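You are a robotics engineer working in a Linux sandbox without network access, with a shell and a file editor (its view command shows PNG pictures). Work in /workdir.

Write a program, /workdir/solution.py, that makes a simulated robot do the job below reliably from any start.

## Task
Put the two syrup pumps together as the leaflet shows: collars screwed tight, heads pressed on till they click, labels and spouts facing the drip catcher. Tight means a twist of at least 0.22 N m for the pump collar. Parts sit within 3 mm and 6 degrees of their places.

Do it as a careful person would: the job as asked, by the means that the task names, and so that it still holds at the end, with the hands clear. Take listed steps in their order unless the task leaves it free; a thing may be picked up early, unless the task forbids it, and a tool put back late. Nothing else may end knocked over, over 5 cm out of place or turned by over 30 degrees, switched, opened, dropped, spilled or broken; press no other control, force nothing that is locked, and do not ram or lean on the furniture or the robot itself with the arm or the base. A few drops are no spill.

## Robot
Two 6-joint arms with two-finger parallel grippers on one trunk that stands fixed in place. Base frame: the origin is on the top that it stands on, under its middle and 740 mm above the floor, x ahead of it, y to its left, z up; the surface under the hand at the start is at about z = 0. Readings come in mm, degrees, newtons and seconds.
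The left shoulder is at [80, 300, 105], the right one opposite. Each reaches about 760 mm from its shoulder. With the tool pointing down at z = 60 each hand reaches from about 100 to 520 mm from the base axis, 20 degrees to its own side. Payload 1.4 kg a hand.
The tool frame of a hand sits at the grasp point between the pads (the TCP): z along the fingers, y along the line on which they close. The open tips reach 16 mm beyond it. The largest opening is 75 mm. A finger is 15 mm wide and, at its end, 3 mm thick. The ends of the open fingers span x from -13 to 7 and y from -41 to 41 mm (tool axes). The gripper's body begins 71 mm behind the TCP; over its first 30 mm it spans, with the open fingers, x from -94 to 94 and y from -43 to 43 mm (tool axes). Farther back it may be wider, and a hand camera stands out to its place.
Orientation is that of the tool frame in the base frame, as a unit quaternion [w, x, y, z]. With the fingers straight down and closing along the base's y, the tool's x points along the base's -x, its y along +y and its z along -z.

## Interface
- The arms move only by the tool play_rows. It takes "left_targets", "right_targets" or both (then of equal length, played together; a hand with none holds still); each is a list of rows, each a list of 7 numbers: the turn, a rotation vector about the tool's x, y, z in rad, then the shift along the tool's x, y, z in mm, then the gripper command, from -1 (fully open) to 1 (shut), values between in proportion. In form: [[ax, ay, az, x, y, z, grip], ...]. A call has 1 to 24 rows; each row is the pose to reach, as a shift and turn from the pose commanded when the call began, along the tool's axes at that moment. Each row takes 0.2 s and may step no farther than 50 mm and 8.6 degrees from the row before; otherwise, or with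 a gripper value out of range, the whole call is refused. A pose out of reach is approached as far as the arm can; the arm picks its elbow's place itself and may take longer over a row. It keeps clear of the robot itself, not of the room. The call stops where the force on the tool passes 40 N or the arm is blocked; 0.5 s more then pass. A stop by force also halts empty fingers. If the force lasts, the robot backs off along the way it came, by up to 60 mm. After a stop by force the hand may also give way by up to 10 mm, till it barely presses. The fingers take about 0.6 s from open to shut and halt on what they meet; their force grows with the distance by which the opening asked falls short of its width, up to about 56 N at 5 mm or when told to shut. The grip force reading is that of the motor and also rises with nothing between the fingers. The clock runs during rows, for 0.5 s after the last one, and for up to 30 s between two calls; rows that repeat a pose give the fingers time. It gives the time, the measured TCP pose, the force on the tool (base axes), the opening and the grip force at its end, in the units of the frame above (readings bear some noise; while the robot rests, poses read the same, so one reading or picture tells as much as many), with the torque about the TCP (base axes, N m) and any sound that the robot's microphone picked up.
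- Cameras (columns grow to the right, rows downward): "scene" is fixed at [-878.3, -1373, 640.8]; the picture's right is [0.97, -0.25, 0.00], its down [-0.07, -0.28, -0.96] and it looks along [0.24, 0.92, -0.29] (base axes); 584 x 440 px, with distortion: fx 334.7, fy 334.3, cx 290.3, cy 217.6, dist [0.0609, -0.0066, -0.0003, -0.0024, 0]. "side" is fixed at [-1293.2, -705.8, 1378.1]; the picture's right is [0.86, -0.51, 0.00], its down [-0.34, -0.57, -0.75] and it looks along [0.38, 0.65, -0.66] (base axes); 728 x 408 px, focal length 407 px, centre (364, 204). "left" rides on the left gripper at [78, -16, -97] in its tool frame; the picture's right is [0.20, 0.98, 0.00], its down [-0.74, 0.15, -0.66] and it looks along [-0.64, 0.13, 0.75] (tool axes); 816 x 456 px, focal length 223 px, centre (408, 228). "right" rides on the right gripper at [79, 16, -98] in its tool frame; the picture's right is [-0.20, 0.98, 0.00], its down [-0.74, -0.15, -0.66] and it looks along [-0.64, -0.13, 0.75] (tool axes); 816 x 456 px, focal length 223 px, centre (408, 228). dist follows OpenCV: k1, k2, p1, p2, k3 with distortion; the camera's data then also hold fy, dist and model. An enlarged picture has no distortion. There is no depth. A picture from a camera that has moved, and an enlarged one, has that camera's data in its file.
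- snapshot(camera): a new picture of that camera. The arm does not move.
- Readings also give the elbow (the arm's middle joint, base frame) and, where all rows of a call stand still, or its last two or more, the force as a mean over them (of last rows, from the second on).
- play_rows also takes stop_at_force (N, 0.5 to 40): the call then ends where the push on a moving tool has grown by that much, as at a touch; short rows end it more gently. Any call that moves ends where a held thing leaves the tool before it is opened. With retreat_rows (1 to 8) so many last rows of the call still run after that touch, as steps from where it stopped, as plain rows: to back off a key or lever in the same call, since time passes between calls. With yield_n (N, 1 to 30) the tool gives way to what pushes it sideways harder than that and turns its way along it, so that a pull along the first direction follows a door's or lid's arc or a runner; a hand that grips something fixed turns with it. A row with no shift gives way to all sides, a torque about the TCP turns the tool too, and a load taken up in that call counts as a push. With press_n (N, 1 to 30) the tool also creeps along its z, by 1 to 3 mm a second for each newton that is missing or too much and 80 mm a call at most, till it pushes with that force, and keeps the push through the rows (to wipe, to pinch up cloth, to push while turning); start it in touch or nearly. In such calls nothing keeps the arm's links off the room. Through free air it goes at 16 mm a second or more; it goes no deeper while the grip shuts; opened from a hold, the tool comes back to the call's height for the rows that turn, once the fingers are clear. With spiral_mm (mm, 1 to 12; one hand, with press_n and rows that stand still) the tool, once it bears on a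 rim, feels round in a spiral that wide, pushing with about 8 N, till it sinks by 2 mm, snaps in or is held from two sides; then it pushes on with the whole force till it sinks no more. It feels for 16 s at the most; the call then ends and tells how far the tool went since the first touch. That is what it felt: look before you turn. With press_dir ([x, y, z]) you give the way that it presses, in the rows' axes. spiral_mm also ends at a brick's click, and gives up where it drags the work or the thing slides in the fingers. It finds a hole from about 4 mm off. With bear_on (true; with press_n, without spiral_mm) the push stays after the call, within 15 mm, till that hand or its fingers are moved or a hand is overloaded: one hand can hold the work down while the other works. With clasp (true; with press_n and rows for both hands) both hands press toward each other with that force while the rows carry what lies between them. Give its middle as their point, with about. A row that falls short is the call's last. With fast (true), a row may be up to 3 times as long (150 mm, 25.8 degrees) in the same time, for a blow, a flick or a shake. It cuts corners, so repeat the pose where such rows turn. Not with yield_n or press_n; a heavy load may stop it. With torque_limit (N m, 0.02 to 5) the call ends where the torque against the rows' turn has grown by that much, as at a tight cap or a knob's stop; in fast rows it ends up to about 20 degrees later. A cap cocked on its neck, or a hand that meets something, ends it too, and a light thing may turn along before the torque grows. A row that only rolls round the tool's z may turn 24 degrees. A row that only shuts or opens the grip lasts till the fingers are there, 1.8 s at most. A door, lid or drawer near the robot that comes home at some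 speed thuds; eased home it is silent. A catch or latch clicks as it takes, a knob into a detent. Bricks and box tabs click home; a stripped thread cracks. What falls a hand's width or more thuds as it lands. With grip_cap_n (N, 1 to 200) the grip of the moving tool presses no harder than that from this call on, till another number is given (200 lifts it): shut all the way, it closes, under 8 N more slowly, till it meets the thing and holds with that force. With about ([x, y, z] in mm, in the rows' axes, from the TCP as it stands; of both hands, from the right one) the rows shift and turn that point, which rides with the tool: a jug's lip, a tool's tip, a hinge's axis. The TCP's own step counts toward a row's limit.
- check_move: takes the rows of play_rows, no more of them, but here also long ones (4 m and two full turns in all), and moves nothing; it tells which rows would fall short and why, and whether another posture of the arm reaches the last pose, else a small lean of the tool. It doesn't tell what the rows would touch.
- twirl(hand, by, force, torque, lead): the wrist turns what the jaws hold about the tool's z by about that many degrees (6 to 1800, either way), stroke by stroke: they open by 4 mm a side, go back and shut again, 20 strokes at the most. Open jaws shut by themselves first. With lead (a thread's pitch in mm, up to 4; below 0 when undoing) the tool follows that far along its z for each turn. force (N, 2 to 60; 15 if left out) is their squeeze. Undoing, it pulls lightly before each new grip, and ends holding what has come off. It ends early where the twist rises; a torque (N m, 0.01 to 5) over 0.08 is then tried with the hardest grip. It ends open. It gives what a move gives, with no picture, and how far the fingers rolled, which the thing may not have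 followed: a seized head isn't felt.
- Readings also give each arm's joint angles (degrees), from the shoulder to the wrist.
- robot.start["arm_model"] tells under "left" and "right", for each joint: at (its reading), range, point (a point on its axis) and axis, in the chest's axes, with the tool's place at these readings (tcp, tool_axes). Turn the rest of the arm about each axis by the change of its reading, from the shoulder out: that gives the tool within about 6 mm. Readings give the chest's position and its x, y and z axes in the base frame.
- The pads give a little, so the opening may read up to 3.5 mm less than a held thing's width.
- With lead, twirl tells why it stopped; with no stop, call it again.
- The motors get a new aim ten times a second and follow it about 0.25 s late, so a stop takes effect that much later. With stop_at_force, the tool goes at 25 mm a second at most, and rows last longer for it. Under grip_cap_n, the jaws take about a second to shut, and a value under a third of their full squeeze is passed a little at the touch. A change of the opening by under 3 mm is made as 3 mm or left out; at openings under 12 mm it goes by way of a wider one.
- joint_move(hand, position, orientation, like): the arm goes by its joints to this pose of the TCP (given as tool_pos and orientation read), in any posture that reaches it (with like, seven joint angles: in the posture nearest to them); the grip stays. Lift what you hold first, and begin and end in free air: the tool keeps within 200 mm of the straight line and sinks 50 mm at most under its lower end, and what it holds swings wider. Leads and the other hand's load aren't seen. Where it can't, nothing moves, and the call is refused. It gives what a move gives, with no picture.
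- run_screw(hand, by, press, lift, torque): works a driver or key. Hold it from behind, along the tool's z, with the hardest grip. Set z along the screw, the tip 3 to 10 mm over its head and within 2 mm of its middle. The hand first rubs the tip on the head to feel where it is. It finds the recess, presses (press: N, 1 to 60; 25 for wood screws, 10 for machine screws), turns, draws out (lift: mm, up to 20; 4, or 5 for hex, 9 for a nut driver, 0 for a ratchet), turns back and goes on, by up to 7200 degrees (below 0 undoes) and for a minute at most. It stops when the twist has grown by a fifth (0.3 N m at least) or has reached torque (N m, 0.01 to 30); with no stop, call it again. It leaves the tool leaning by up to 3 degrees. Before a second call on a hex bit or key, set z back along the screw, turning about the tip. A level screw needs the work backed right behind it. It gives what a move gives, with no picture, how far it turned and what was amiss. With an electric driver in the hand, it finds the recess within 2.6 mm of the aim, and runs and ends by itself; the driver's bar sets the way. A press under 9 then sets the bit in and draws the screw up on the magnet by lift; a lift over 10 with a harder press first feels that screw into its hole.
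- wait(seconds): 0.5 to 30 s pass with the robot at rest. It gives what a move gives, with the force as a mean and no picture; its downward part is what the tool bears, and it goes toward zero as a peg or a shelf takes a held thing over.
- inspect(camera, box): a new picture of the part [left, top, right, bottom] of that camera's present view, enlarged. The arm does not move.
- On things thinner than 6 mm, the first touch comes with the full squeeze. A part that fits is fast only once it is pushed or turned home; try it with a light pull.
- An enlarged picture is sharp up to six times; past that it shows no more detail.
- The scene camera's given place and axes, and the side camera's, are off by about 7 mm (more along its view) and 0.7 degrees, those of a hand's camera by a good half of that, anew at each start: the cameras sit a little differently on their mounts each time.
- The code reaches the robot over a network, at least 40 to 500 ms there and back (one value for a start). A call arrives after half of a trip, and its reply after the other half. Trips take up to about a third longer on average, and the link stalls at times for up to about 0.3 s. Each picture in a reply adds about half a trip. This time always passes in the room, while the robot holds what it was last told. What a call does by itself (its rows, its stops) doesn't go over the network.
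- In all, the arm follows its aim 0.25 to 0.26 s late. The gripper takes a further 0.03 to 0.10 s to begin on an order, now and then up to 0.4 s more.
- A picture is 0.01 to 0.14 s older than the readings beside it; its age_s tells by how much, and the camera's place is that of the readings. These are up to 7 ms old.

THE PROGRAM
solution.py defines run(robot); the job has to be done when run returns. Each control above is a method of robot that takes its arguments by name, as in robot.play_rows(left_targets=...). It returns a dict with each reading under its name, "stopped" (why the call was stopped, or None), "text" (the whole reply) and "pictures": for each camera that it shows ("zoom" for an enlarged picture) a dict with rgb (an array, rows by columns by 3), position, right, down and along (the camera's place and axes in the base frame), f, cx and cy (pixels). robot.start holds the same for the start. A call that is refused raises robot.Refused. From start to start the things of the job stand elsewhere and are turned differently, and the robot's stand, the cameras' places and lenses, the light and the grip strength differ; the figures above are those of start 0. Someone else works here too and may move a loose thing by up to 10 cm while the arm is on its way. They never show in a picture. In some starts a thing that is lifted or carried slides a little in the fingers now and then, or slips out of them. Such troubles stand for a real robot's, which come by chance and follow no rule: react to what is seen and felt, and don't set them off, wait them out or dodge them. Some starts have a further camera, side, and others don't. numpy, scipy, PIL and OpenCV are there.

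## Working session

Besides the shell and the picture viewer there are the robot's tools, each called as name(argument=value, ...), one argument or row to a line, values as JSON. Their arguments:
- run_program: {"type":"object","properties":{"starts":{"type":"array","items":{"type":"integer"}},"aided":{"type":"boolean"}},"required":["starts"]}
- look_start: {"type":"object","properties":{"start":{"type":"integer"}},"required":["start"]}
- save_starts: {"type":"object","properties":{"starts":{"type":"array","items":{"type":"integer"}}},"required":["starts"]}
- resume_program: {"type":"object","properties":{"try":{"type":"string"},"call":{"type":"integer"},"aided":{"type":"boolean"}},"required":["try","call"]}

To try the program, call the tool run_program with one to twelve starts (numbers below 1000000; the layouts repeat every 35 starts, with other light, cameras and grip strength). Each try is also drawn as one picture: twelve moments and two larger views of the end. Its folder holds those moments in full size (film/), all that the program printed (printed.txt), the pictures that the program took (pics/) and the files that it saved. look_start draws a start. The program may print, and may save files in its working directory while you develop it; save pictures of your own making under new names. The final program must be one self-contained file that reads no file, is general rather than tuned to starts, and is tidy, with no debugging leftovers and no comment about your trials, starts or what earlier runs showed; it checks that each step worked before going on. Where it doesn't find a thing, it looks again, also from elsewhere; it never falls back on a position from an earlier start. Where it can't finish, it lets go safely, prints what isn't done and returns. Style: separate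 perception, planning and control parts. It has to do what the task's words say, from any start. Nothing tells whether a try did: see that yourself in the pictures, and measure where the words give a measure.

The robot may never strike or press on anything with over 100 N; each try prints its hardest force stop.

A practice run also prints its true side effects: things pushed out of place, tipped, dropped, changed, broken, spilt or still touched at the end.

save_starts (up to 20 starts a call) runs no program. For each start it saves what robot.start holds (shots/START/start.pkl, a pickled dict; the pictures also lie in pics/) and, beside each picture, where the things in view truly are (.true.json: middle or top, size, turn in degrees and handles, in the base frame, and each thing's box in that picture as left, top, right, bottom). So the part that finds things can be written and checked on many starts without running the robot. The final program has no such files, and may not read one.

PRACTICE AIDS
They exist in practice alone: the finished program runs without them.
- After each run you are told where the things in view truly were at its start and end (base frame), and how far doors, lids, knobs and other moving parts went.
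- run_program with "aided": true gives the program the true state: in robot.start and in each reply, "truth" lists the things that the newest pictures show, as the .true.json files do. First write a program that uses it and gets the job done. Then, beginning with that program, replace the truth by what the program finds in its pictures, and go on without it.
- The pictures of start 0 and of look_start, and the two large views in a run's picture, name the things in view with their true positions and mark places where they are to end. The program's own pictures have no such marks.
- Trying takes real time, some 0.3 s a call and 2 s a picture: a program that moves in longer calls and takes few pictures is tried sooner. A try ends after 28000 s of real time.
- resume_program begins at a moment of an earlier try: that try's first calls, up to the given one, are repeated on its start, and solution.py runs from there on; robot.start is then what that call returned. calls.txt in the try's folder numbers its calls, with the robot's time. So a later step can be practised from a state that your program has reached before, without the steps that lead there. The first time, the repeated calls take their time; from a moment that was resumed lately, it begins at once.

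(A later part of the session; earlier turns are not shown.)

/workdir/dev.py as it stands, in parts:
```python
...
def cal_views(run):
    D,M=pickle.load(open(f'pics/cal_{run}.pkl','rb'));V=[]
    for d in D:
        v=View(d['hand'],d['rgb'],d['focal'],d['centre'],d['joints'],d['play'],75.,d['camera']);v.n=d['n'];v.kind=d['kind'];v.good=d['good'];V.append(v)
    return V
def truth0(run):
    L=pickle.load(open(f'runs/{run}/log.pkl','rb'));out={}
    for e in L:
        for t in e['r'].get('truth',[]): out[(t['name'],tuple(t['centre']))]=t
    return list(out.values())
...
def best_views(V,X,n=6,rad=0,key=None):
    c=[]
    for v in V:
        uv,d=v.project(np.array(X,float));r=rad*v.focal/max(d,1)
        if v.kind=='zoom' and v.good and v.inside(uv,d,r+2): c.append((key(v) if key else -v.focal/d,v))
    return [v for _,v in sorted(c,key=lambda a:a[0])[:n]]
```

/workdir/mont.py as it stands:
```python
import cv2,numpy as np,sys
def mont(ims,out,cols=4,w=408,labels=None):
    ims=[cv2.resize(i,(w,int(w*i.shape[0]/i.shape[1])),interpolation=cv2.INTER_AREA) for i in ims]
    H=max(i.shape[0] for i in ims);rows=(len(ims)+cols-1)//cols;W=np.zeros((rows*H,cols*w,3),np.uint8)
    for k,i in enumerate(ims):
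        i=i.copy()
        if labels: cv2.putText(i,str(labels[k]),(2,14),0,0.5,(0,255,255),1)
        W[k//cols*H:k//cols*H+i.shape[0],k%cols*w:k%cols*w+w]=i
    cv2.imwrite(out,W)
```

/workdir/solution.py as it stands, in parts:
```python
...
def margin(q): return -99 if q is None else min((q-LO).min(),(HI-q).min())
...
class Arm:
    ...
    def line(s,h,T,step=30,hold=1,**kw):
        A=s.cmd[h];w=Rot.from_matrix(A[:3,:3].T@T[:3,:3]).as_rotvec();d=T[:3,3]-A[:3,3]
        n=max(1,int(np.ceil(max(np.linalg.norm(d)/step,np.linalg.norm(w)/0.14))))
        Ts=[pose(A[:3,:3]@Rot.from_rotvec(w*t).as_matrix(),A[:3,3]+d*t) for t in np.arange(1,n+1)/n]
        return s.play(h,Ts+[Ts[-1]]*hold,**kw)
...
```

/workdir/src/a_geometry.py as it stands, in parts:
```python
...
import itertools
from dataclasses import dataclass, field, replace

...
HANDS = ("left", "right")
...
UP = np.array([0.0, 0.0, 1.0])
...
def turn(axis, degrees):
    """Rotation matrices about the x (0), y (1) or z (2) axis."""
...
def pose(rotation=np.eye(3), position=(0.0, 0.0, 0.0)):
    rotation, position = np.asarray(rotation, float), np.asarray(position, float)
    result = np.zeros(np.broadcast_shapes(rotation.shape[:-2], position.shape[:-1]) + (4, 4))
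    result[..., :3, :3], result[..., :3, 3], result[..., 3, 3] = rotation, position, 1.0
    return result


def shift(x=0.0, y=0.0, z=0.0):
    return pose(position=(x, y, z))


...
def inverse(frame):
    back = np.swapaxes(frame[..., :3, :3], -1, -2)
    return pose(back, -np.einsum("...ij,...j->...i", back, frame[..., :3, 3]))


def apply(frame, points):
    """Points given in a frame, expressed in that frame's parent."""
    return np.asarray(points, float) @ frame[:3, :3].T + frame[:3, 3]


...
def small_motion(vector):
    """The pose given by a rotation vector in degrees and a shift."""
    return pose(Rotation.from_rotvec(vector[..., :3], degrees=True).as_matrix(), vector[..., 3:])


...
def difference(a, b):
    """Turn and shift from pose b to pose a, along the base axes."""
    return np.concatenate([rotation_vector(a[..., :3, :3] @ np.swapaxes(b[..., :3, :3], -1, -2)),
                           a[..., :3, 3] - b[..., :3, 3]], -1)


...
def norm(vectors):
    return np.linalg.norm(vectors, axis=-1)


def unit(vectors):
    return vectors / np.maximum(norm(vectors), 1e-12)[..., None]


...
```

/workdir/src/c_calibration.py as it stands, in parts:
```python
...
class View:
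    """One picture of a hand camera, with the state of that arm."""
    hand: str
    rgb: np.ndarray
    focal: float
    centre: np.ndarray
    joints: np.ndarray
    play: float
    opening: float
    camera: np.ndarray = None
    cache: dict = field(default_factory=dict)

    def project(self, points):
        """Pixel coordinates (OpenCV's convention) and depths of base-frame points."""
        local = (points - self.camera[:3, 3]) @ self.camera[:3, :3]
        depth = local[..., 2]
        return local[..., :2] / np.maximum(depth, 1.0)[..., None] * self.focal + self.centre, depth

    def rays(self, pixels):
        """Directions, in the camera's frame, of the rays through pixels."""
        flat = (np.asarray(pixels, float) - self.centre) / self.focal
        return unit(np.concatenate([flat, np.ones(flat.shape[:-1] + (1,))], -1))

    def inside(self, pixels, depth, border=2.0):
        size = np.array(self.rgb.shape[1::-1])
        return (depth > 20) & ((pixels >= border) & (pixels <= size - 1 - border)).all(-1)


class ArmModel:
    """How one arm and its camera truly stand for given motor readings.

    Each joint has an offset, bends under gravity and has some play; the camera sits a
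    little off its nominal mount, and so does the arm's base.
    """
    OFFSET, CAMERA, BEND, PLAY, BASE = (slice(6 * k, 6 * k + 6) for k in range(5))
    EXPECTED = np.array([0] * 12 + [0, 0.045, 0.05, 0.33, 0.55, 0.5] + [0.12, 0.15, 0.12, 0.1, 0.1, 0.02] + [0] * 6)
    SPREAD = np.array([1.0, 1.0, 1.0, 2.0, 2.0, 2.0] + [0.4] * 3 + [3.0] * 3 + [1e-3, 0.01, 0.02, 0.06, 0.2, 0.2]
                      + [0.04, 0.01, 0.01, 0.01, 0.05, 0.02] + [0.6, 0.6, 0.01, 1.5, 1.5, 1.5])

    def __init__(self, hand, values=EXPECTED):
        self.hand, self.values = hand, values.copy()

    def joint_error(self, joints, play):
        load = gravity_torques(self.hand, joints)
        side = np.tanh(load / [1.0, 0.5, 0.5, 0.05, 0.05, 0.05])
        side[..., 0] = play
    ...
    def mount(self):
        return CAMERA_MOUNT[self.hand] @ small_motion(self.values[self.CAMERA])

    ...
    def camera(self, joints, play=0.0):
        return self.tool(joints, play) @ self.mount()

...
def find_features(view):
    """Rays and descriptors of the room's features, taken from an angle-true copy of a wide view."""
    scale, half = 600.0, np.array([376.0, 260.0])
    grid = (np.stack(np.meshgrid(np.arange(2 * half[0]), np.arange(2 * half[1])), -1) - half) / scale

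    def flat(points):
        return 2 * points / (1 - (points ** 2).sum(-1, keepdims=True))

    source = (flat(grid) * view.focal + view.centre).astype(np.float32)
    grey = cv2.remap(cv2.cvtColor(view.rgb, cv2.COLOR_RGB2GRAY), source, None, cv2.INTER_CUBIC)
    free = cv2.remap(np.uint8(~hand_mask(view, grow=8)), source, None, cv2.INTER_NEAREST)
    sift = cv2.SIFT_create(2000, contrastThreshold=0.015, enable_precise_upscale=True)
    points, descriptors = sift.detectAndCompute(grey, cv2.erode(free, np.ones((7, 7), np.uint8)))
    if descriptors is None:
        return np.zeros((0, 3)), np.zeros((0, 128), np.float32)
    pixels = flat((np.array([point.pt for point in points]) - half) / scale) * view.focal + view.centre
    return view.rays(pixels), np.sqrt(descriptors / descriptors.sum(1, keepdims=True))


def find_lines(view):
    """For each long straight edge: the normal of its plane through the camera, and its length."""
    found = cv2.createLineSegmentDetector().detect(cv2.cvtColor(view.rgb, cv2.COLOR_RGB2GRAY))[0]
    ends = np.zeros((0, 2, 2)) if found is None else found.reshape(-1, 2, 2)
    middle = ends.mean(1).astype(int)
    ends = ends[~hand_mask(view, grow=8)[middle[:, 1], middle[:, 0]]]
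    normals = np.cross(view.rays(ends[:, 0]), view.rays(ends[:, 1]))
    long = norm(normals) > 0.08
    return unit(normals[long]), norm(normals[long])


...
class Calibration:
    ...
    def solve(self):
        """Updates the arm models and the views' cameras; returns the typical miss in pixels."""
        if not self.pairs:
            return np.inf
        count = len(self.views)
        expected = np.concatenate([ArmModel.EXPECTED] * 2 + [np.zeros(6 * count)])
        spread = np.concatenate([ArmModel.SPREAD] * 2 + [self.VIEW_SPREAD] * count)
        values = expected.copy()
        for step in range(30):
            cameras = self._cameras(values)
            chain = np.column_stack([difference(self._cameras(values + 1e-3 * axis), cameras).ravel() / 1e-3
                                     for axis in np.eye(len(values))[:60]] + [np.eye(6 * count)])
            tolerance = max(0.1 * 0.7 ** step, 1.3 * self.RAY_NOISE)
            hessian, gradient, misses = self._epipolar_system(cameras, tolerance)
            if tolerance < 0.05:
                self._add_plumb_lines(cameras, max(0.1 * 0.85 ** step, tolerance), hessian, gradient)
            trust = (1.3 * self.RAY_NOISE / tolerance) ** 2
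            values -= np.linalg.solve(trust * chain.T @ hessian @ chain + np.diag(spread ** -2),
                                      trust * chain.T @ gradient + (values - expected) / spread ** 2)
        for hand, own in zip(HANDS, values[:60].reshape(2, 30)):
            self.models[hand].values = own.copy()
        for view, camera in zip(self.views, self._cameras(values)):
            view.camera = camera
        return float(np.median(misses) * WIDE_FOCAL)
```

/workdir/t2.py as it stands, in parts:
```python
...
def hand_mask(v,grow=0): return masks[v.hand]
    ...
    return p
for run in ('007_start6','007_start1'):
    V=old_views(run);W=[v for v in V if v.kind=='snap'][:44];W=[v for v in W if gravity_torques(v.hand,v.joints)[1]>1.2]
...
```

View /workdir/pics/a.png

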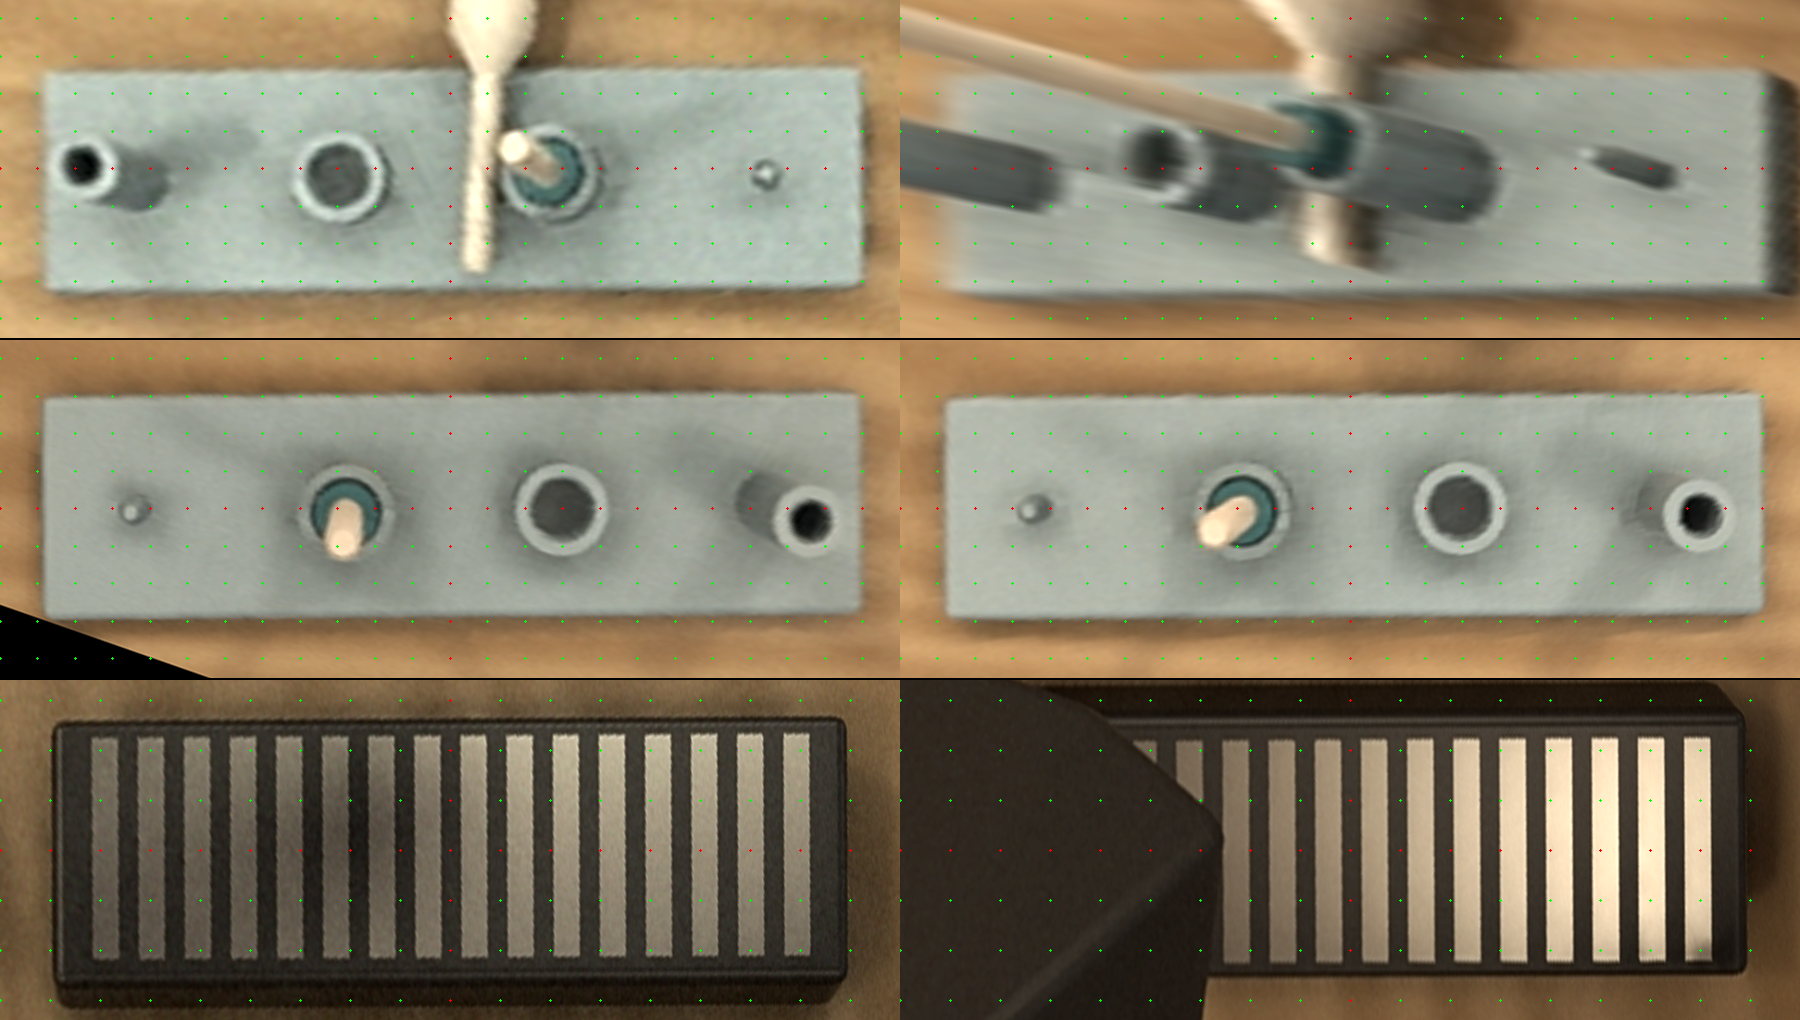

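View /workdir/pics/b.png

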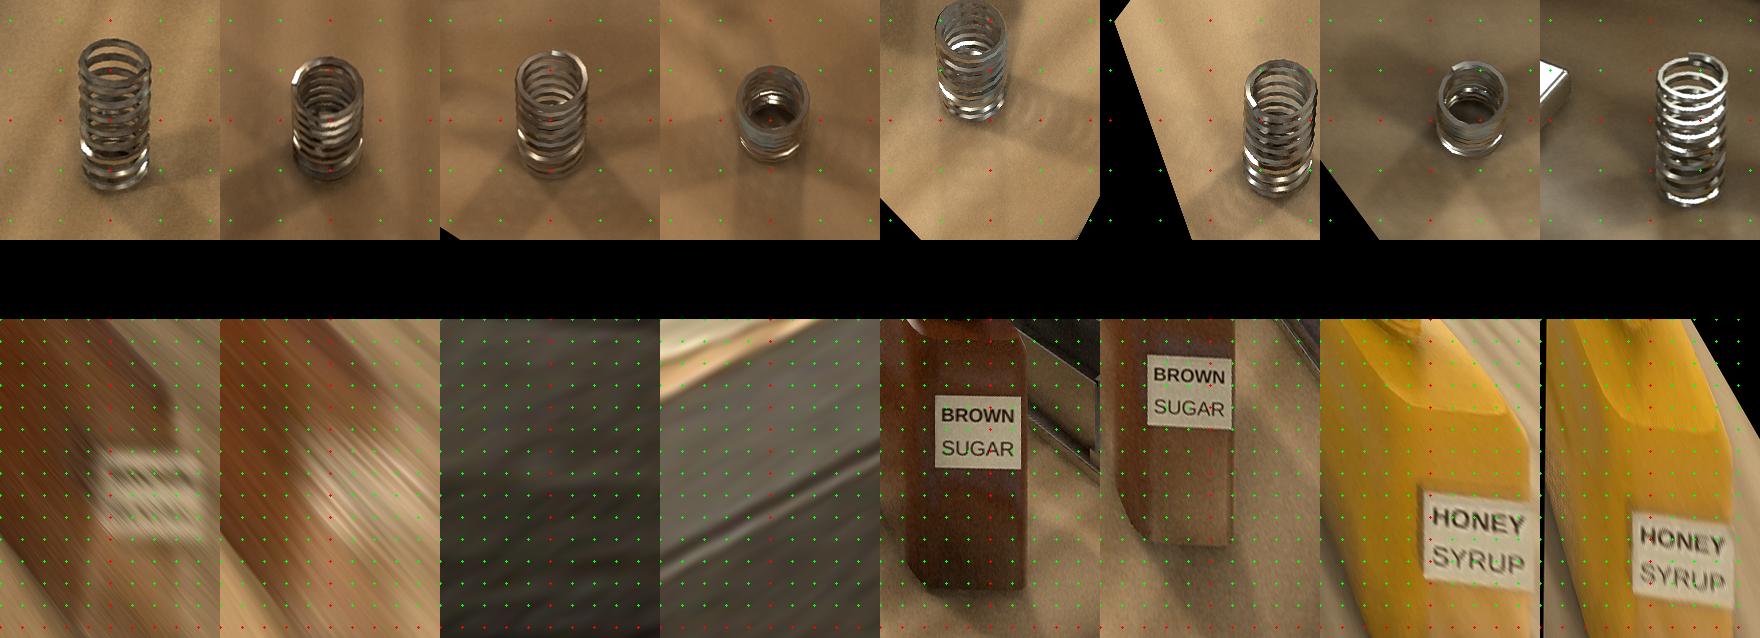

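```bash
cd /workdir && cat > src/b_shapes.py <<'E'
# ======================================================================================
# Geometry: shapes
# ======================================================================================


class Loft:
    """A solid whose cross-sections along z are rounded rectangles.

    A section is (z, half length, half width, corner radius, middle x, middle y).
    """

    def __init__(self, sections, frame=np.eye(4)):
        self.sections, self.frame = np.array(sorted(map(tuple, sections)), float), frame

    def section_at(self, z):
        return [np.interp(z, self.sections[:, 0], column) for column in self.sections.T[1:]]

    def distance(self, points):
        x, y, z = np.moveaxis(apply(inverse(self.frame), points), -1, 0)
        half_x, half_y, radius, middle_x, middle_y = self.section_at(z)

        def corner(a, b):
            return np.hypot(np.maximum(a, 0), np.maximum(b, 0)) + np.minimum(np.maximum(a, b), 0)

        flat = corner(np.abs(x - middle_x) - half_x + radius, np.abs(y - middle_y) - half_y + radius) - radius
        return corner(flat, np.maximum(self.sections[0, 0] - z, z - self.sections[-1, 0]))

    def corners(self, z):
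        """Middles of the four corner arcs at a height, and their radius."""
        half_x, half_y, radius, middle_x, middle_y = self.section_at(z)
        reach = np.array([[1, 1], [-1, 1], [-1, -1], [1, -1]]) * (half_x - radius, half_y - radius)
        return np.column_stack([reach + (middle_x, middle_y), np.full(4, z)]), radius

    def outline(self, z):
        middles, radius = self.corners(z)
        angles = np.radians(np.linspace(0, 90, 13) + 90 * np.arange(4)[:, None])
        arcs = middles[:, None] + radius * np.stack([np.cos(angles), np.sin(angles), 0 * angles], -1)
        return apply(self.frame, np.vstack([*arcs, arcs[0, :1]]))

    def ribs(self):
        """The lengthwise edges, each as a cone: its two ends and their radii."""
        found = []
        for low, high in zip(self.sections[:-1, 0], self.sections[1:, 0]):
            (starts, start_radius), (ends, end_radius) = self.corners(low), self.corners(high)
            found += [(*apply(self.frame, a), *apply(self.frame, b), start_radius, end_radius)
                      for a, b in zip(starts, ends)]
        return sorted(set(found))

    def surface(self, spacing):
        low, high = self.sections[[0, -1], 0]
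        levels = np.linspace(low, high, int((high - low) / spacing) + 2)
        points = [along_line(self.outline(z), spacing)[0] for z in levels]
        for rim in points[0], points[-1]:
            middle, rings = rim.mean(0), int(norm(rim - rim.mean(0)).max() / spacing) + 1
            points += [middle + (rim[::rings // (k + 1)] - middle) * k / rings for k in range(rings)]
        return np.vstack(points + [self.outline(z)[6::13] for z in (low, high)])


def along_line(line, spacing):
    """Evenly spaced points on a polyline, and its direction at each."""
    steps = np.diff(line, axis=0)
    lengths = np.concatenate([[0], np.cumsum(norm(steps))])
    count = max(int(lengths[-1] / spacing), 1)
    at = (np.arange(count) + 0.5) / count * lengths[-1]
    index = np.clip(np.searchsorted(lengths, at) - 1, 0, len(steps) - 1)
    return line[index] + unit(steps[index]) * (at - lengths[index])[:, None], unit(steps[index])


def lathe(*profile, frame=np.eye(4)):
    """A round solid from (z, radius) pairs."""
    return Loft([(z, radius, radius, radius, 0, 0) for z, radius in profile], frame)


def slab(*layers, radius=0.0, frame=np.eye(4)):
    """A block from (z, (least x, most x), (least y, most y)) layers."""
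    return Loft([(z, (x[1] - x[0]) / 2, (y[1] - y[0]) / 2, radius, sum(x) / 2, sum(y) / 2)
                 for z, x, y in layers], frame)


def box(x, y, z, radius=0.0):
    return slab((z[0], x, y), (z[1], x, y), radius=radius)


def rod(start, end, radius):
    way = np.subtract(end, start, dtype=float)
    return lathe((0, radius), (norm(way), radius),
                 frame=pose(Rotation.align_vectors([way], [UP])[0].as_matrix(), start))


def patch(corner, first_side, second_side):
    """The outline of a printed rectangle."""
    return np.add(corner, np.array([[0, 0], [1, 0], [1, 1], [0, 1], [0, 0]]) @ np.array([first_side, second_side]))


class Shape:
    """The form of one kind of thing: solids less hollows, and the edges that pictures show of it."""

    def __init__(self, solids, hollows=(), marks=()):
        self.solids, self.hollows, self.marks = solids, hollows, marks
        outlines = np.vstack([solid.outline(z) for solid in solids for z in solid.sections[:, 0]])
        self.low, self.high = outlines.min(0), outlines.max(0)
        self.middle, self.radius = (self.low + self.high) / 2, norm(self.high - self.low) / 2
        self.step = max(0.6, (np.prod(self.high - self.low) / 4e5) ** (1 / 3))

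    def exact_distance(self, points):
        solid = np.min([solid.distance(points) for solid in self.solids], 0)
        return np.max([solid] + [-hollow.distance(points) for hollow in self.hollows], 0)

    @cached_property
    def grid(self):
        axes = [np.arange(low, high + self.step, self.step) for low, high in zip(self.low, self.high)]
        return self.exact_distance(np.stack(np.meshgrid(*axes, indexing="ij"), -1)).astype(np.float32)

    def distance(self, points):
        """Signed distance of points, given in the shape's frame, from its surface."""
        boxed = np.clip(points, self.low, self.high)
        inner = ndimage.map_coordinates(self.grid, np.moveaxis((boxed - self.low) / self.step, -1, 0),
                                        order=1, mode="nearest")
        outer = norm(points - boxed)
        return np.where(outer > 0, np.hypot(np.maximum(inner, 0), outer), inner)

    def blocks(self, points, eye, margin):
        """Which points are hidden from the eye by the shape, grown by the margin."""
        way = eye - points + 1e-9
        ends = np.stack([(self.low - margin - points) / way, (self.high + margin - points) / way])
        first, last = np.maximum(ends.min(0).max(1), 0), np.minimum(ends.max(0).min(1), 1)
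        hidden, crossing = np.zeros(len(points), bool), first < last
        share = first[crossing, None] + (last - first)[crossing, None] * np.linspace(0, 1, 36) ** 1.4
        probes = points[crossing, None] + share[..., None] * way[crossing, None]
        hidden[crossing] = self.distance(probes).min(1, initial=np.inf) < margin
        return hidden

    @cached_property
    def fixed_edges(self):
        """Points a millimetre apart on the outlines and marks, and their directions."""
        lines = [loft.outline(z) for loft in (*self.solids, *self.hollows) for z in loft.sections[:, 0]]
        points, ways = (np.vstack(part) for part in zip(*(along_line(line, 1.0) for line in (*lines, *self.marks))))
        on_surface = np.abs(self.exact_distance(points)) < 0.35
        return points[on_surface], ways[on_surface]

    @cached_property
    def ribs(self):
        return np.array([rib for solid in self.solids for rib in solid.ribs()])

    def edges(self, eye, spacing):
        """Points on the edges and on the contours as seen from the eye, and their directions."""
        start, end, radii = self.ribs[:, :3], self.ribs[:, 3:6], self.ribs[:, 6:]
        length, axis = norm(end - start), unit(end - start)
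        height = ((eye - start) * axis).sum(1)
        outward = eye - start - height[:, None] * axis
        cosine = (radii[:, 0] + (radii[:, 1] - radii[:, 0]) * height / length) / norm(outward)
        stride = max(int(round(spacing)), 1)
        found = [(self.fixed_edges[0][::stride], self.fixed_edges[1][::stride])]
        for k in np.flatnonzero(np.abs(cosine) < 1):
            sideways = np.sqrt(1 - cosine[k] ** 2) * np.cross(axis[k], unit(outward[k]))
            for side in (1, -1) if radii[k].any() else (0,):
                normal = cosine[k] * unit(outward[k]) + side * sideways
                found.append(along_line(np.array([start[k], end[k]]) + np.outer(radii[k], normal), stride))
        return np.vstack([part[0] for part in found]), np.vstack([part[1] for part in found])

    @cached_property
    def surface(self):
        """Points that cover the outside."""
        spacing = np.clip(self.radius / 9, 4.0, 12.0)
        points = np.vstack([solid.surface(spacing) for solid in self.solids])
        points = points[np.abs(self.exact_distance(points)) < 0.5]
        return points[np.unique(np.round(points / spacing * 1.5), axis=0, return_index=True)[1]]


@dataclass(eq=False)
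class Body:
    """A shape at a place."""
    shape: Shape
    pose: np.ndarray

    @property
    def middle(self):
        return apply(self.pose, self.shape.middle)

    def distance(self, points):
        return self.shape.distance(apply(inverse(self.pose), points))

    def hides(self, points, eye, margin):
        back = inverse(self.pose)
        return self.shape.blocks(apply(back, points), apply(back, eye), margin)


def span(half, middle=0.0):
    return middle - half, middle + half


SOCKET_X, SOCKET_Y, STAND_FLOOR, STAND_TOP, TRAY_Y, TRAY_RIM = 46.0, 30.5, 5.0, 48.0, -31.0, 11.0
JAR_TOP, BARREL_SEAT, BARREL_TOP, BORE_FLOOR = 134.0, 120.0, 133.0, 65.0
SPRING_TOP, PLUNGER_TOP, COLLAR_TOP, HEAD_TOP, CATCHER_TOP = 30.0, 75.0, 31.0, 27.0, 17.0
DRAINER_FLOOR, DRAINER_SOCKET_X = 8.0, -28.0
LABEL = patch((-20, -28, 58), (40, 0, 0), (0, 0, 34))

JAR = Shape([Loft([(0, 28, 28, 7, 0, 0), (112, 28, 28, 7, 0, 0), (120, 22, 22, 7, 0, 0)]),
             lathe((119, 15), (JAR_TOP, 15))],
            [lathe((5, 11.7), (131, 11.7), (JAR_TOP, 13.7), (JAR_TOP + 9, 13.7))])
SHAPES = {
    "stand": Shape(
        [box(span(88), span(66), (0, STAND_FLOOR)), box(span(84), (-62, -2), (STAND_FLOOR, TRAY_RIM))]
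        + [box(span(33, x), span(33, SOCKET_Y), (STAND_FLOOR, STAND_TOP)) for x in (-SOCKET_X, SOCKET_X)],
        [slab(*[(z, span(half, x), span(half, SOCKET_Y))
                for z, half in ((STAND_FLOOR, 29), (42, 29), (STAND_TOP, 30.8), (60, 30.8))])
         for x in (-SOCKET_X, SOCKET_X)]
        + [slab((STAND_FLOOR, span(81), (-59, -2.5)), (TRAY_RIM, span(82.5), (-60.5, -2.5)),
                (20, span(82.5), (-60.5, -2.5))), box(span(13), (-10, 10), (STAND_FLOOR, 20))]),
    "catcher": Shape([box(span(80), span(27), (0, CATCHER_TOP), radius=2)],
                     marks=[patch((x - 2.65, -22.3, CATCHER_TOP), (5.3, 0, 0), (0, 44.6, 0))
                            for x in np.linspace(-69.3, 69.3, 16)]),
    "brown jar": JAR,
    "honey jar": JAR,
    "barrel": Shape([lathe((0, 3), (2, 4), (53, 4), (63, 11), (BARREL_SEAT, 11)),
                     lathe((BARREL_SEAT, 16), (123, 16)), lathe((123, 11.5), (BARREL_TOP, 11.5))],
                    [lathe((BORE_FLOOR, 8.6), (130, 8.6), (BARREL_TOP, 10), (BARREL_TOP + 9, 10))]),
    "spring": Shape([lathe((0, 7), (SPRING_TOP, 7))], [lathe((-9, 5.4), (SPRING_TOP, 5.4), (SPRING_TOP + 9, 5.4))]),
    "plunger": Shape([lathe((0, 8), (18, 8)), lathe((18, 4), (73, 4), (PLUNGER_TOP, 2.7))]),
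    "collar": Shape([lathe((0, 21), (29, 21), (COLLAR_TOP, 19))],
                    [lathe((-9, 17), (0, 17), (27, 17)), lathe((20, 4.8), (COLLAR_TOP, 4.8), (40, 4.8))]),
    "head": Shape([lathe((0, 9), (14, 9)), lathe((14, 14), (25, 14), (HEAD_TOP, 12)),
                   rod((0, 0, 21), (0, -49, 19), 3.5), rod((0, -49, 19), (0, -55, 12), 3.3)],
                  [lathe((-9, 4.3), (0, 4.3), (12, 4.3))]),
    "drainer": Shape([box(span(110), span(30), (0, DRAINER_FLOOR)),
                      lathe((DRAINER_FLOOR, 4), (20, 3), frame=shift(-84)),
                      lathe((DRAINER_FLOOR, 12.5), (22, 12.5), frame=shift(DRAINER_SOCKET_X)),
                      lathe((DRAINER_FLOOR, 12), (18, 12), frame=shift(28)),
                      lathe((DRAINER_FLOOR, 9), (48, 9), frame=shift(84))],
                     [lathe((DRAINER_FLOOR, 9), (40, 9), frame=shift(x)) for x in (DRAINER_SOCKET_X, 28)]),
}

FINGER = Shape([slab((16, (-13, 7), (0, 3)), (-55, (-94, 8), (0, 21)), (-71, (-94, 8), (0, 21)))])
PALM = Shape([box((-95, 8), span(52), (-100, -71)), lathe((-195, 30), (-95, 30), frame=shift(-44))])
TRUNK = Body(Shape([lathe((0, 62), (400, 62))]), shift())


def finger_bodies(tool, opening):
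    return [Body(FINGER, tool @ pose(np.diag([1.0, side, 1.0]), (0, side * opening / 2, 0))) for side in (1, -1)]


def hand_bodies(tool, opening):
    return finger_bodies(tool, opening) + [Body(PALM, tool)]
E
sed -i 's/^from dataclasses import dataclass, field, replace/from dataclasses import dataclass, field, replace\nfrom functools import cached_property/' src/a_geometry.py
cat >> dev.py <<'E'
def draw(im,v,body,col=(0,255,0),others=(),sp=1,rad=0):
    eye=v.camera[:3,3];P,_=body.shape.edges(apply(inverse(body.pose),eye),sp);P=apply(body.pose,P)
    h=body.hides(P,eye,-0.35)
    for o in others: h|=o.hides(P,eye,0)
    uv,d=v.project(P[~h])
    for u in uv[v.inside(uv,d)]:
        if rad: cv2.circle(im,(int(round(u[0])),int(round(u[1]))),rad,col,-1)
        else: im[int(round(u[1])),int(round(u[0]))]=col
    return im
def bgr(v,gain=1.4): return cv2.convertScaleAbs(v.rgb[...,::-1].copy(),alpha=gain)
E
cat > t.py <<'E'
exec(open('dev.py').read())
V=cal_views('007_start1')
M=pickle.load(open('pics/cal_007_start1.pkl','rb'))[1];print(type(M),M)
ims=[]
for h in HANDS:
    vs=[v for v in V if v.hand==h and v.kind=='snap'][:22]
    v=replace(vs[0]);v.rgb=np.percentile([x.rgb for x in vs],75,axis=0).astype(np.uint8)
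    m=ArmModel(h,M[h]);T=v.camera@inverse(m.mount());im=bgr(v,2)
    B=hand_bodies(T,75)
    for b in B: draw(im,v,b,others=[o for o in B if o is not b and 0])
    ims.append(im[150:,150:650])
mont(ims,'pics/a.png',cols=2,w=950)
E
python3 t.py
```

```text
<class 'dict'> {'left': array([-0.73,  0.28, -0.33,  0.45, -1.76,  0.36,  0.01, -0.29, -0.19, -1.52, -0.83, -0.43,  0.  ,  0.04,  0.04,  0.33,  0.48,  0.43,  0.12,  0.15,  0.12,  0.1 ,  0.15,
        0.01,  0.09, -0.89,  0.  , -0.16,  0.73, -0.64]), 'right': array([ 0.71,  0.3 , -0.08, -0.72,  1.08, -0.97, -0.32, -0.04,  0.01, -1.91, -3.69,  3.15,  0.  ,  0.04,  0.04,  0.34,  0.57,  0.42,  0.12,  0.15,  0.12,  0.1 ,  0.12,
        0.01,  0.06, -0.97,  0.  ,  0.16, -0.73,  0.64])}
```

View /workdir/pics/a.png

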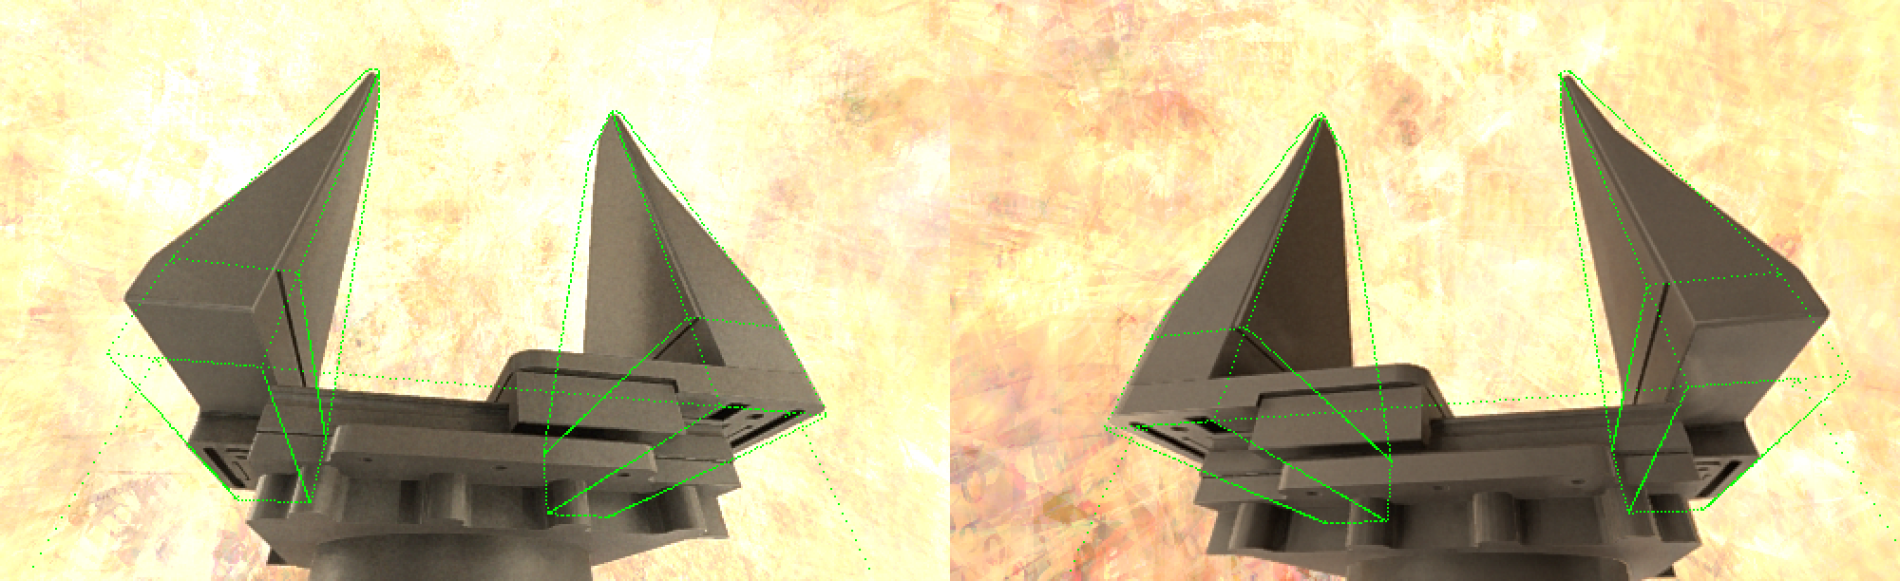

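```bash
cd /workdir && python3 - <<'E'
import re
s=open('src/b_shapes.py').read()
s=s.replace("PALM = Shape([box((-95, 8), span(52), (-100, -71)), lathe","PALM = Shape([box((-88, 2), span(50), (-100, -71)), lathe")
open('src/b_shapes.py','w').write(s)
s=open('src/c_calibration.py').read()
s=s.replace('''    camera: np.ndarray = None
    cache: dict = field(default_factory=dict)
''','''    camera: np.ndarray = None
    mount: np.ndarray = None
    cache: dict = field(default_factory=dict)

    @property
    def eye(self):
        return self.camera[:3, 3]

    def own_hand(self):
        return hand_bodies(self.camera @ inverse(self.mount), self.opening)
''')
s=s.replace('''class ArmModel:''','''def covered(view, bodies, grow=0):
    """The pixels that the outlines of the bodies' solids enclose."""
    mask = np.zeros(view.rgb.shape[:2], np.uint8)
    for body in bodies:
        for points in body.shape.skins:
            pixels, depth = view.project(apply(body.pose, points))
            if (depth > 8).sum() > 2:
                cv2.fillConvexPoly(mask, cv2.convexHull(np.round(pixels[depth > 8]).astype(np.int32)), 1)
    return cv2.dilate(mask, np.ones((2 * grow + 1,) * 2, np.uint8)) > 0


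class ArmModel:''')
s=s.replace("np.uint8(~hand_mask(view, grow=8))","np.uint8(~covered(view, view.own_hand(), 8))")
s=s.replace("~hand_mask(view, grow=8)[","~covered(view, view.own_hand(), 8)[")
s=s.replace("            view.camera = camera\n","            view.camera, view.mount = camera, self.models[view.hand].mount()\n")
s=s.replace("[0.12, 0.15, 0.12, 0.1, 0.1, 0.02] + [0] * 6)","[0.12, 0.15, 0.12, 0.1, 0.1, 0.02]\n                        + [0, -1.0, 0, 0, 0, 0])")
s=s.replace("[0.6, 0.6, 0.01, 1.5, 1.5, 1.5]","[0.5, 0.5, 0.01, 4.0, 4.0, 1.5]")
open('src/c_calibration.py','w').write(s)
s=open('src/b_shapes.py').read()
s=s.replace('''    @cached_property
    def surface(self):
        """Points that cover the outside."""
        spacing = np.clip(self.radius / 9, 4.0, 12.0)
        points = np.vstack([solid.surface(spacing) for solid in self.solids])
        points = points[np.abs(self.exact_distance(points)) < 0.5]
        return points[np.unique(np.round(points / spacing * 1.5), axis=0, return_index=True)[1]]
''','''    @cached_property
    def skins(self):
        """For each solid, points that cover its outside."""
        spacing = np.clip(self.radius / 9, 4.0, 12.0)
        skins = [solid.surface(spacing) for solid in self.solids]
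        return [skin[np.unique(np.round(skin / spacing * 3), axis=0, return_index=True)[1]] for skin in skins]

    @cached_property
    def surface(self):
        points = np.vstack(self.skins)
        return points[np.abs(self.exact_distance(points)) < 0.5]
''')
open('src/b_shapes.py','w').write(s)
s=open('dev.py').read()
s=s.replace("v.n=d['n'];v.kind=d['kind'];v.good","v.mount=ArmModel(v.hand,M[v.hand]).mount();v.n=d['n'];v.kind=d['kind'];v.good")
open('dev.py','w').write(s)
E
cat > src/d_fitting.py <<'E'
# ======================================================================================
# Perception: measuring a pose by the edges in pictures
# ======================================================================================

RANDOM = np.random.default_rng(0)


@dataclass
class Fit:
    """A measured pose, the share of its edges that the pictures show, and how many were in sight."""
    pose: np.ndarray
    support: float
    seen: int


def freedom(turns, shifts, axes=np.eye(3)):
    """Columns of likely turns (degrees) and shifts (mm) about and along the given axes."""
    columns = np.kron(np.eye(2), axes) * np.concatenate([turns, shifts])
    return columns[:, norm(columns.T) > 0]


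def displaced(frame, pivot, motion):
    return shift(*pivot) @ small_motion(motion) @ shift(*-pivot) @ frame


def smoothed(view, step):
    octave = int(max(np.round(np.log2(step)), 0))
    if octave not in view.cache:
        view.cache[octave] = cv2.GaussianBlur(view.rgb, (0, 0), 0.7 * 2 ** octave)
    return view.cache[octave].astype(np.float32)


def edges_across(view, pixels, across, step, count=5):
    """Offsets (pixels) and strengths of the clearest picture edges along lines across the given points."""
    ticks, along = np.arange(-18, 19) * step, across[:, ::-1] * (1, -1)
    picture = smoothed(view, step)
    line = pixels[:, None] + ticks[:, None] * across[:, None]
    colours = np.array([cv2.remap(picture, (line + k * 1.6 * max(step, 1) * along[:, None]).astype(np.float32), None,
                                  cv2.INTER_LINEAR, borderMode=cv2.BORDER_REPLICATE) for k in (-1, 0, 1)])
    slopes = (colours[:, :, 2:] - colours[:, :, :-2]) / min(step, 1)
    slope = norm(slopes.mean(0))
    clarity = slope * (slope / (norm(slopes).mean(0) + 1e-6)) ** 2 / (colours[1, :, 1:-1].mean(-1) + 50)
    before, here, after = slope[:, :-2], slope[:, 1:-1], slope[:, 2:]
    strengths = np.where((here > before) & (here >= after), 1 - 1 / (1 + (clarity[:, 1:-1] / 0.09) ** 2), 0)
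    offsets = ticks[2:-2] + step * np.clip((before - after) / (2 * (before + after - 2 * here) - 1e-6), -1, 1)
    best = np.argsort(-strengths * (1 - 0.3 * np.abs(ticks[2:-2]) / ticks[-1]), axis=1)[:, :count]
    return np.take_along_axis(offsets, best, 1), np.take_along_axis(strengths, best, 1)


def visible_edges(view, body, occluders, most):
    """Edge points of the body that the view should show: places, pixels, pixel normals and pixels per mm."""
    scale = view.focal / max(view.project(body.middle)[1], 60.0)
    points, ways = body.shape.edges(apply(inverse(body.pose), view.eye), 3.0 / scale)
    points, ways = apply(body.pose, points), ways @ body.pose[:3, :3].T
    pixels, depth = view.project(points)
    along = view.project(points + ways)[0] - pixels
    keep = np.flatnonzero(view.inside(pixels, depth, 4.0) & (norm(along) > 0.15 * view.focal / np.maximum(depth, 1)))
    keep = keep[::len(keep) // (2 * most) + 1]
    for other, margin in [(other, 0.5) for other in view.own_hand()] + [(body, -0.35)] + [
            (other, -0.35) for other in occluders]:
        keep = keep[~other.hides(points[keep], view.eye, margin)]
    return points[keep], pixels[keep], unit(along[keep])[:, ::-1] * (1, -1), view.focal / depth[keep]


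def edge_clues(view, body, pivot, motions, share, occluders, most):
    """For the body's edge points: pixels moved per motion, nearby picture edges, and the noise to expect."""
    points, pixels, across, scale = visible_edges(view, body, occluders, most)
    if len(points) < 6:
        return None
    travel = np.cross(np.radians(motions[:3].T)[:, None], points - pivot) + motions[3:].T[:, None]
    rates = ((view.project(points + 0.01 * travel)[0] - pixels) * across).sum(-1).T / 0.01
    step = max(0.6, (2.5 * share * np.percentile(norm(rates), 90) + 3) / 16)
    offsets, strengths = edges_across(view, pixels, across, step)
    noise = np.maximum(np.hypot(0.55, 0.2 * scale), 0.7 * step)
    return rates / noise[:, None], offsets / noise[:, None], strengths, np.full(len(points), 1 / (2 + len(points) / 40))


def best_state(state, share, rates, offsets, strengths, weights):
    """The motion, near the given one, that lays most edge points on picture edges."""
    strengths = strengths / (1 + 0.15 * strengths.sum(1, keepdims=True))

    def matches(steps, width):
        misses = offsets - (steps @ rates.T)[..., None]
        return misses, strengths * np.exp(-0.5 * (misses / width) ** 2)

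    def scores(steps, likeness):
        return np.log(0.12 + likeness) @ weights - 0.5 * ((state + steps) ** 2).sum(1)

    ticks = np.arange(-30.0, 31.0)
    table = (strengths[:, None] * np.exp(-0.5 * ((offsets[:, None] - ticks[:, None]) / 2.0) ** 2)).sum(-1)
    steps = RANDOM.normal(size=(int(40 + 900 * share), len(state))) * share * 1.1
    steps[0] = 0
    cells = np.clip(np.round(steps @ rates.T).astype(int) + 30, 0, 60)
    steps = steps[np.argsort(-scores(steps, table[np.arange(len(table)), cells]))[:int(6 + 20 * share)]]
    products = (rates[:, :, None] * rates[:, None]).reshape(len(rates), -1)
    for width in (2.5, 2.0, 2.0, 1.5, 1.5, 1.2, 1.0, 1.0, 1.0, 1.0):
        misses, likeness = matches(steps, width)
        pull = likeness / (0.12 + likeness.sum(-1, keepdims=True)) * weights[:, None] / width ** 2
        stiffness = (pull.sum(-1) @ products).reshape(-1, len(state), len(state)) + np.eye(len(state))
        force = (pull * misses).sum(-1) @ rates - state - steps
        steps = steps + 1.4 * np.linalg.solve(stiffness, force[..., None])[..., 0]
    return state + steps[np.argmax(scores(steps, matches(steps, 1.0)[1].sum(-1)))]


def fit_pose(body, motions, views, occluders=(), pivot=None, most=200):
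    """Moves the body, within the given likely motions, till its edges lie on those of the views."""
    pivot = body.middle if pivot is None else pivot
    occluders = [other for other in occluders if norm(other.middle - body.middle) < other.shape.radius + 260]
    doubt = (np.radians(norm(motions[:3].T)) * body.shape.radius + norm(motions[3:].T)).max()
    shares = [1.0] + [0.3 ** k for k in range(1, 5) if doubt * 0.3 ** (k - 1) > 0.8] + [0.0]
    state = np.zeros(motions.shape[1])
    for share in shares:
        trial = Body(body.shape, displaced(body.pose, pivot, motions @ state))
        clues = [edge_clues(view, trial, pivot, motions, share, occluders, most) for view in views]
        if not any(clues):
            return Fit(body.pose, 0.0, 0)
        rates, offsets, strengths, weights = (np.concatenate(part) for part in zip(*filter(None, clues)))
        before, state = state, best_state(state, share, rates, offsets, strengths, weights)
    misses = offsets - (rates @ (state - before))[:, None]
    shown = (strengths * np.exp(-0.5 * (misses / 1.3) ** 2)).max(1)
    return Fit(displaced(body.pose, pivot, motions @ state), float(np.average(shown, weights=weights)), len(shown))
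E
cat >> dev.py <<'E'
KIND={'syrup stand':'stand','drip catcher':'catcher','brown sugar jar':'brown jar','honey jar':'honey jar','pump barrel':'barrel','pump spring':'spring','pump plunger':'plunger','pump collar':'collar','pump head':'head','parts drainer':'drainer'}
def truth_body(t):
    k=KIND.get(t['name'])
    if k is None: return None,None
    S=SHAPES[k];R=turn(2,t['yaw'])@turn(0,t['tilt'])
    return k,Body(S,pose(R,np.array(t['centre'])-R@S.middle))
def crop(im,v,b,pad=1.15,size=300):
    uv,d=v.project(apply(b.pose,b.shape.surface));lo,hi=uv.min(0),uv.max(0);c=(lo+hi)/2;r=max((hi-lo).max()/2*pad,12)
    s=size/2/r;Mx=np.array([[s,0,size/2-c[0]*s],[0,s,size/2-c[1]*s]]);return Mx
def overlay(v,b,others=(),size=300,gain=1.5,pad=1.15):
    Mx=crop(None,v,b,pad,size);im=cv2.warpAffine(bgr(v,gain),Mx,(size,size),flags=cv2.INTER_CUBIC)
    P,px,_,_=visible_edges(v,b,others,250)
    for u in px@Mx[:,:2].T+Mx[:,2]:
        if 0<=u[0]<size-1 and 0<=u[1]<size-1: im[int(round(u[1])),int(round(u[0]))]=(0,255,0)
    return im
E
cat > t.py <<'E'
exec(open('dev.py').read())
ims=[];res={}
for run in('007_start1','007_start6'):
    V=cal_views(run);B=[truth_body(t) for t in truth0(run)];B=[(k,b) for k,b in B if k]
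    for k,b in B:
        vs=best_views(V,b.middle,7,min(b.shape.radius,40))
        if not vs: print(k,'no views');continue
        t0=time.time()
        tl=3 if k in('barrel','plunger') else 0.3
        f=fit_pose(b,freedom([tl,tl,2],[5,5,2]),vs,[o for _,o in B if o is not b and o.shape is not SHAPES['drainer']])
        print(run,k,len(vs),difference(f.pose@shift(*b.shape.middle),b.pose@shift(*b.shape.middle)),'%.2f'%f.support,f.seen,'%.2fs'%(time.time()-t0))
        res.setdefault(run,[]).append((k,f.pose,[v.n for v in vs]))
        if run=='007_start1': ims.append(overlay(vs[0],Body(b.shape,f.pose)))
mont(ims,'pics/a.png',cols=6,w=300);pickle.dump(res,open('pics/fits.pkl','wb'))
E
python3 t.py
```

```text
007_start1 stand 7 [0.52 0.08 0.34 0.4  0.33 0.2 ] 0.49 1551 1.08s
007_start1 catcher 7 [ 0.23 -0.16  0.29 -0.09  0.52 -0.3 ] 0.75 1635 0.29s
007_start1 brown jar 2 [ 0.18 -0.12  3.24 -1.31  0.89  0.41] 0.38 404 0.10s
007_start1 barrel 6 [-0.31 -0.02 -0.11 -4.44 -0.04  0.93] 0.59 892 0.22s
007_start1 spring 7 [-0.19  0.18 -0.07 -0.69 -0.6  -0.38] 0.67 1130 0.23s
007_start1 plunger 4 [ 0.41 -0.1  -0.03 -1.86 -0.4   1.19] 0.60 816 0.15s
007_start1 honey jar 6 [-0.07 -0.36 -2.16  1.69  0.6   0.19] 0.32 1034 0.25s
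007_start1 barrel 4 [ 0.22  0.14 -1.04  1.37  0.1   0.54] 0.60 791 0.15s
007_start1 spring 7 [-0.02 -0.2  -0.16  0.76 -0.17 -0.1 ] 0.58 1066 0.21s
007_start1 collar 7 [-0.06 -0.2  -0.04 -3.19 -0.05  0.07] 0.77 1394 0.29s
007_start1 head 3 [-0.05  0.06 -0.39 -3.16 -1.68  0.14] 0.74 381 0.10s
007_start1 collar 7 [-0.19 -0.06 -0.23  1.45 -0.22 -0.1 ] 0.70 1420 0.33s
007_start1 head 7 [ 0.17  0.29  0.4  -1.55 -0.4  -0.24] 0.70 958 0.24s
007_start1 drainer 1 [0. 0. 0. 0. 0. 0.] 0.00 0 0.19s
007_start1 drainer 4 [-0.05  0.4   0.6  -2.93 -0.12 -1.02] 0.37 766 0.17s
007_start1 plunger 1 [0. 0. 0. 0. 0. 0.] 0.00 0 0.00s
007_start6 stand 7 [ 0.19 -0.4  -1.02  4.4  -7.15 -0.7 ] 0.48 1739 0.33s
007_start6 catcher 3 [-0.06 -0.12 -1.03  4.55 -4.48 -1.21] 0.79 843 0.11s
007_start6 brown jar 7 [ 0.26  0.14 -0.02  8.13 -8.55  1.55] 0.31 1240 0.28s
007_start6 barrel 2 [ 0.38 -0.46 -2.45  7.71 -1.96 -0.46] 0.70 310 0.08s
007_start6 spring 7 [-0.23 -0.11 -0.13  6.42 -2.21  0.42] 0.31 1079 0.22s
007_start6 honey jar 7 [-0.04 -0.42 -1.72 -0.01 -8.63 -0.69] 0.37 1361 0.34s
007_start6 barrel 2 [ 0.68 -0.11  0.1  -1.08 -0.64  0.34] 0.72 206 0.06s
007_start6 spring 7 [ 0.24 -0.17  0.1   1.8  -8.35 -1.47] 0.58 1131 0.20s
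007_start6 plunger 7 [ 0.37 -0.08 -0.07  0.22 -5.31  0.99] 0.62 1721 0.32s
007_start6 collar 7 [-0.31 -0.22 -0.11 11.67 -8.05 -1.48] 0.76 1435 0.28s
007_start6 head 4 [-0.11 -0.14 -1.73 11.16 -2.86 -1.04] 0.76 740 0.15s
007_start6 collar 7 [-0.17 -0.34  0.94 -2.97 -8.25 -1.12] 0.79 1346 0.24s
007_start6 head 5 [-0.33 -0.3  -1.7   1.36 -2.28 -1.59] 0.68 887 0.18s
007_start6 drainer 6 [-0.35  0.38 -1.13 -1.06 -5.57 -3.93] 0.48 1314 0.30s
007_start6 drainer 2 [-0.16  0.3  -1.28  9.87 -0.98 -3.34] 0.42 425 0.10s
007_start6 plunger 3 [-0.9   0.17 -0.01  9.11 -6.36 -0.67] 0.52 391 0.08s
```

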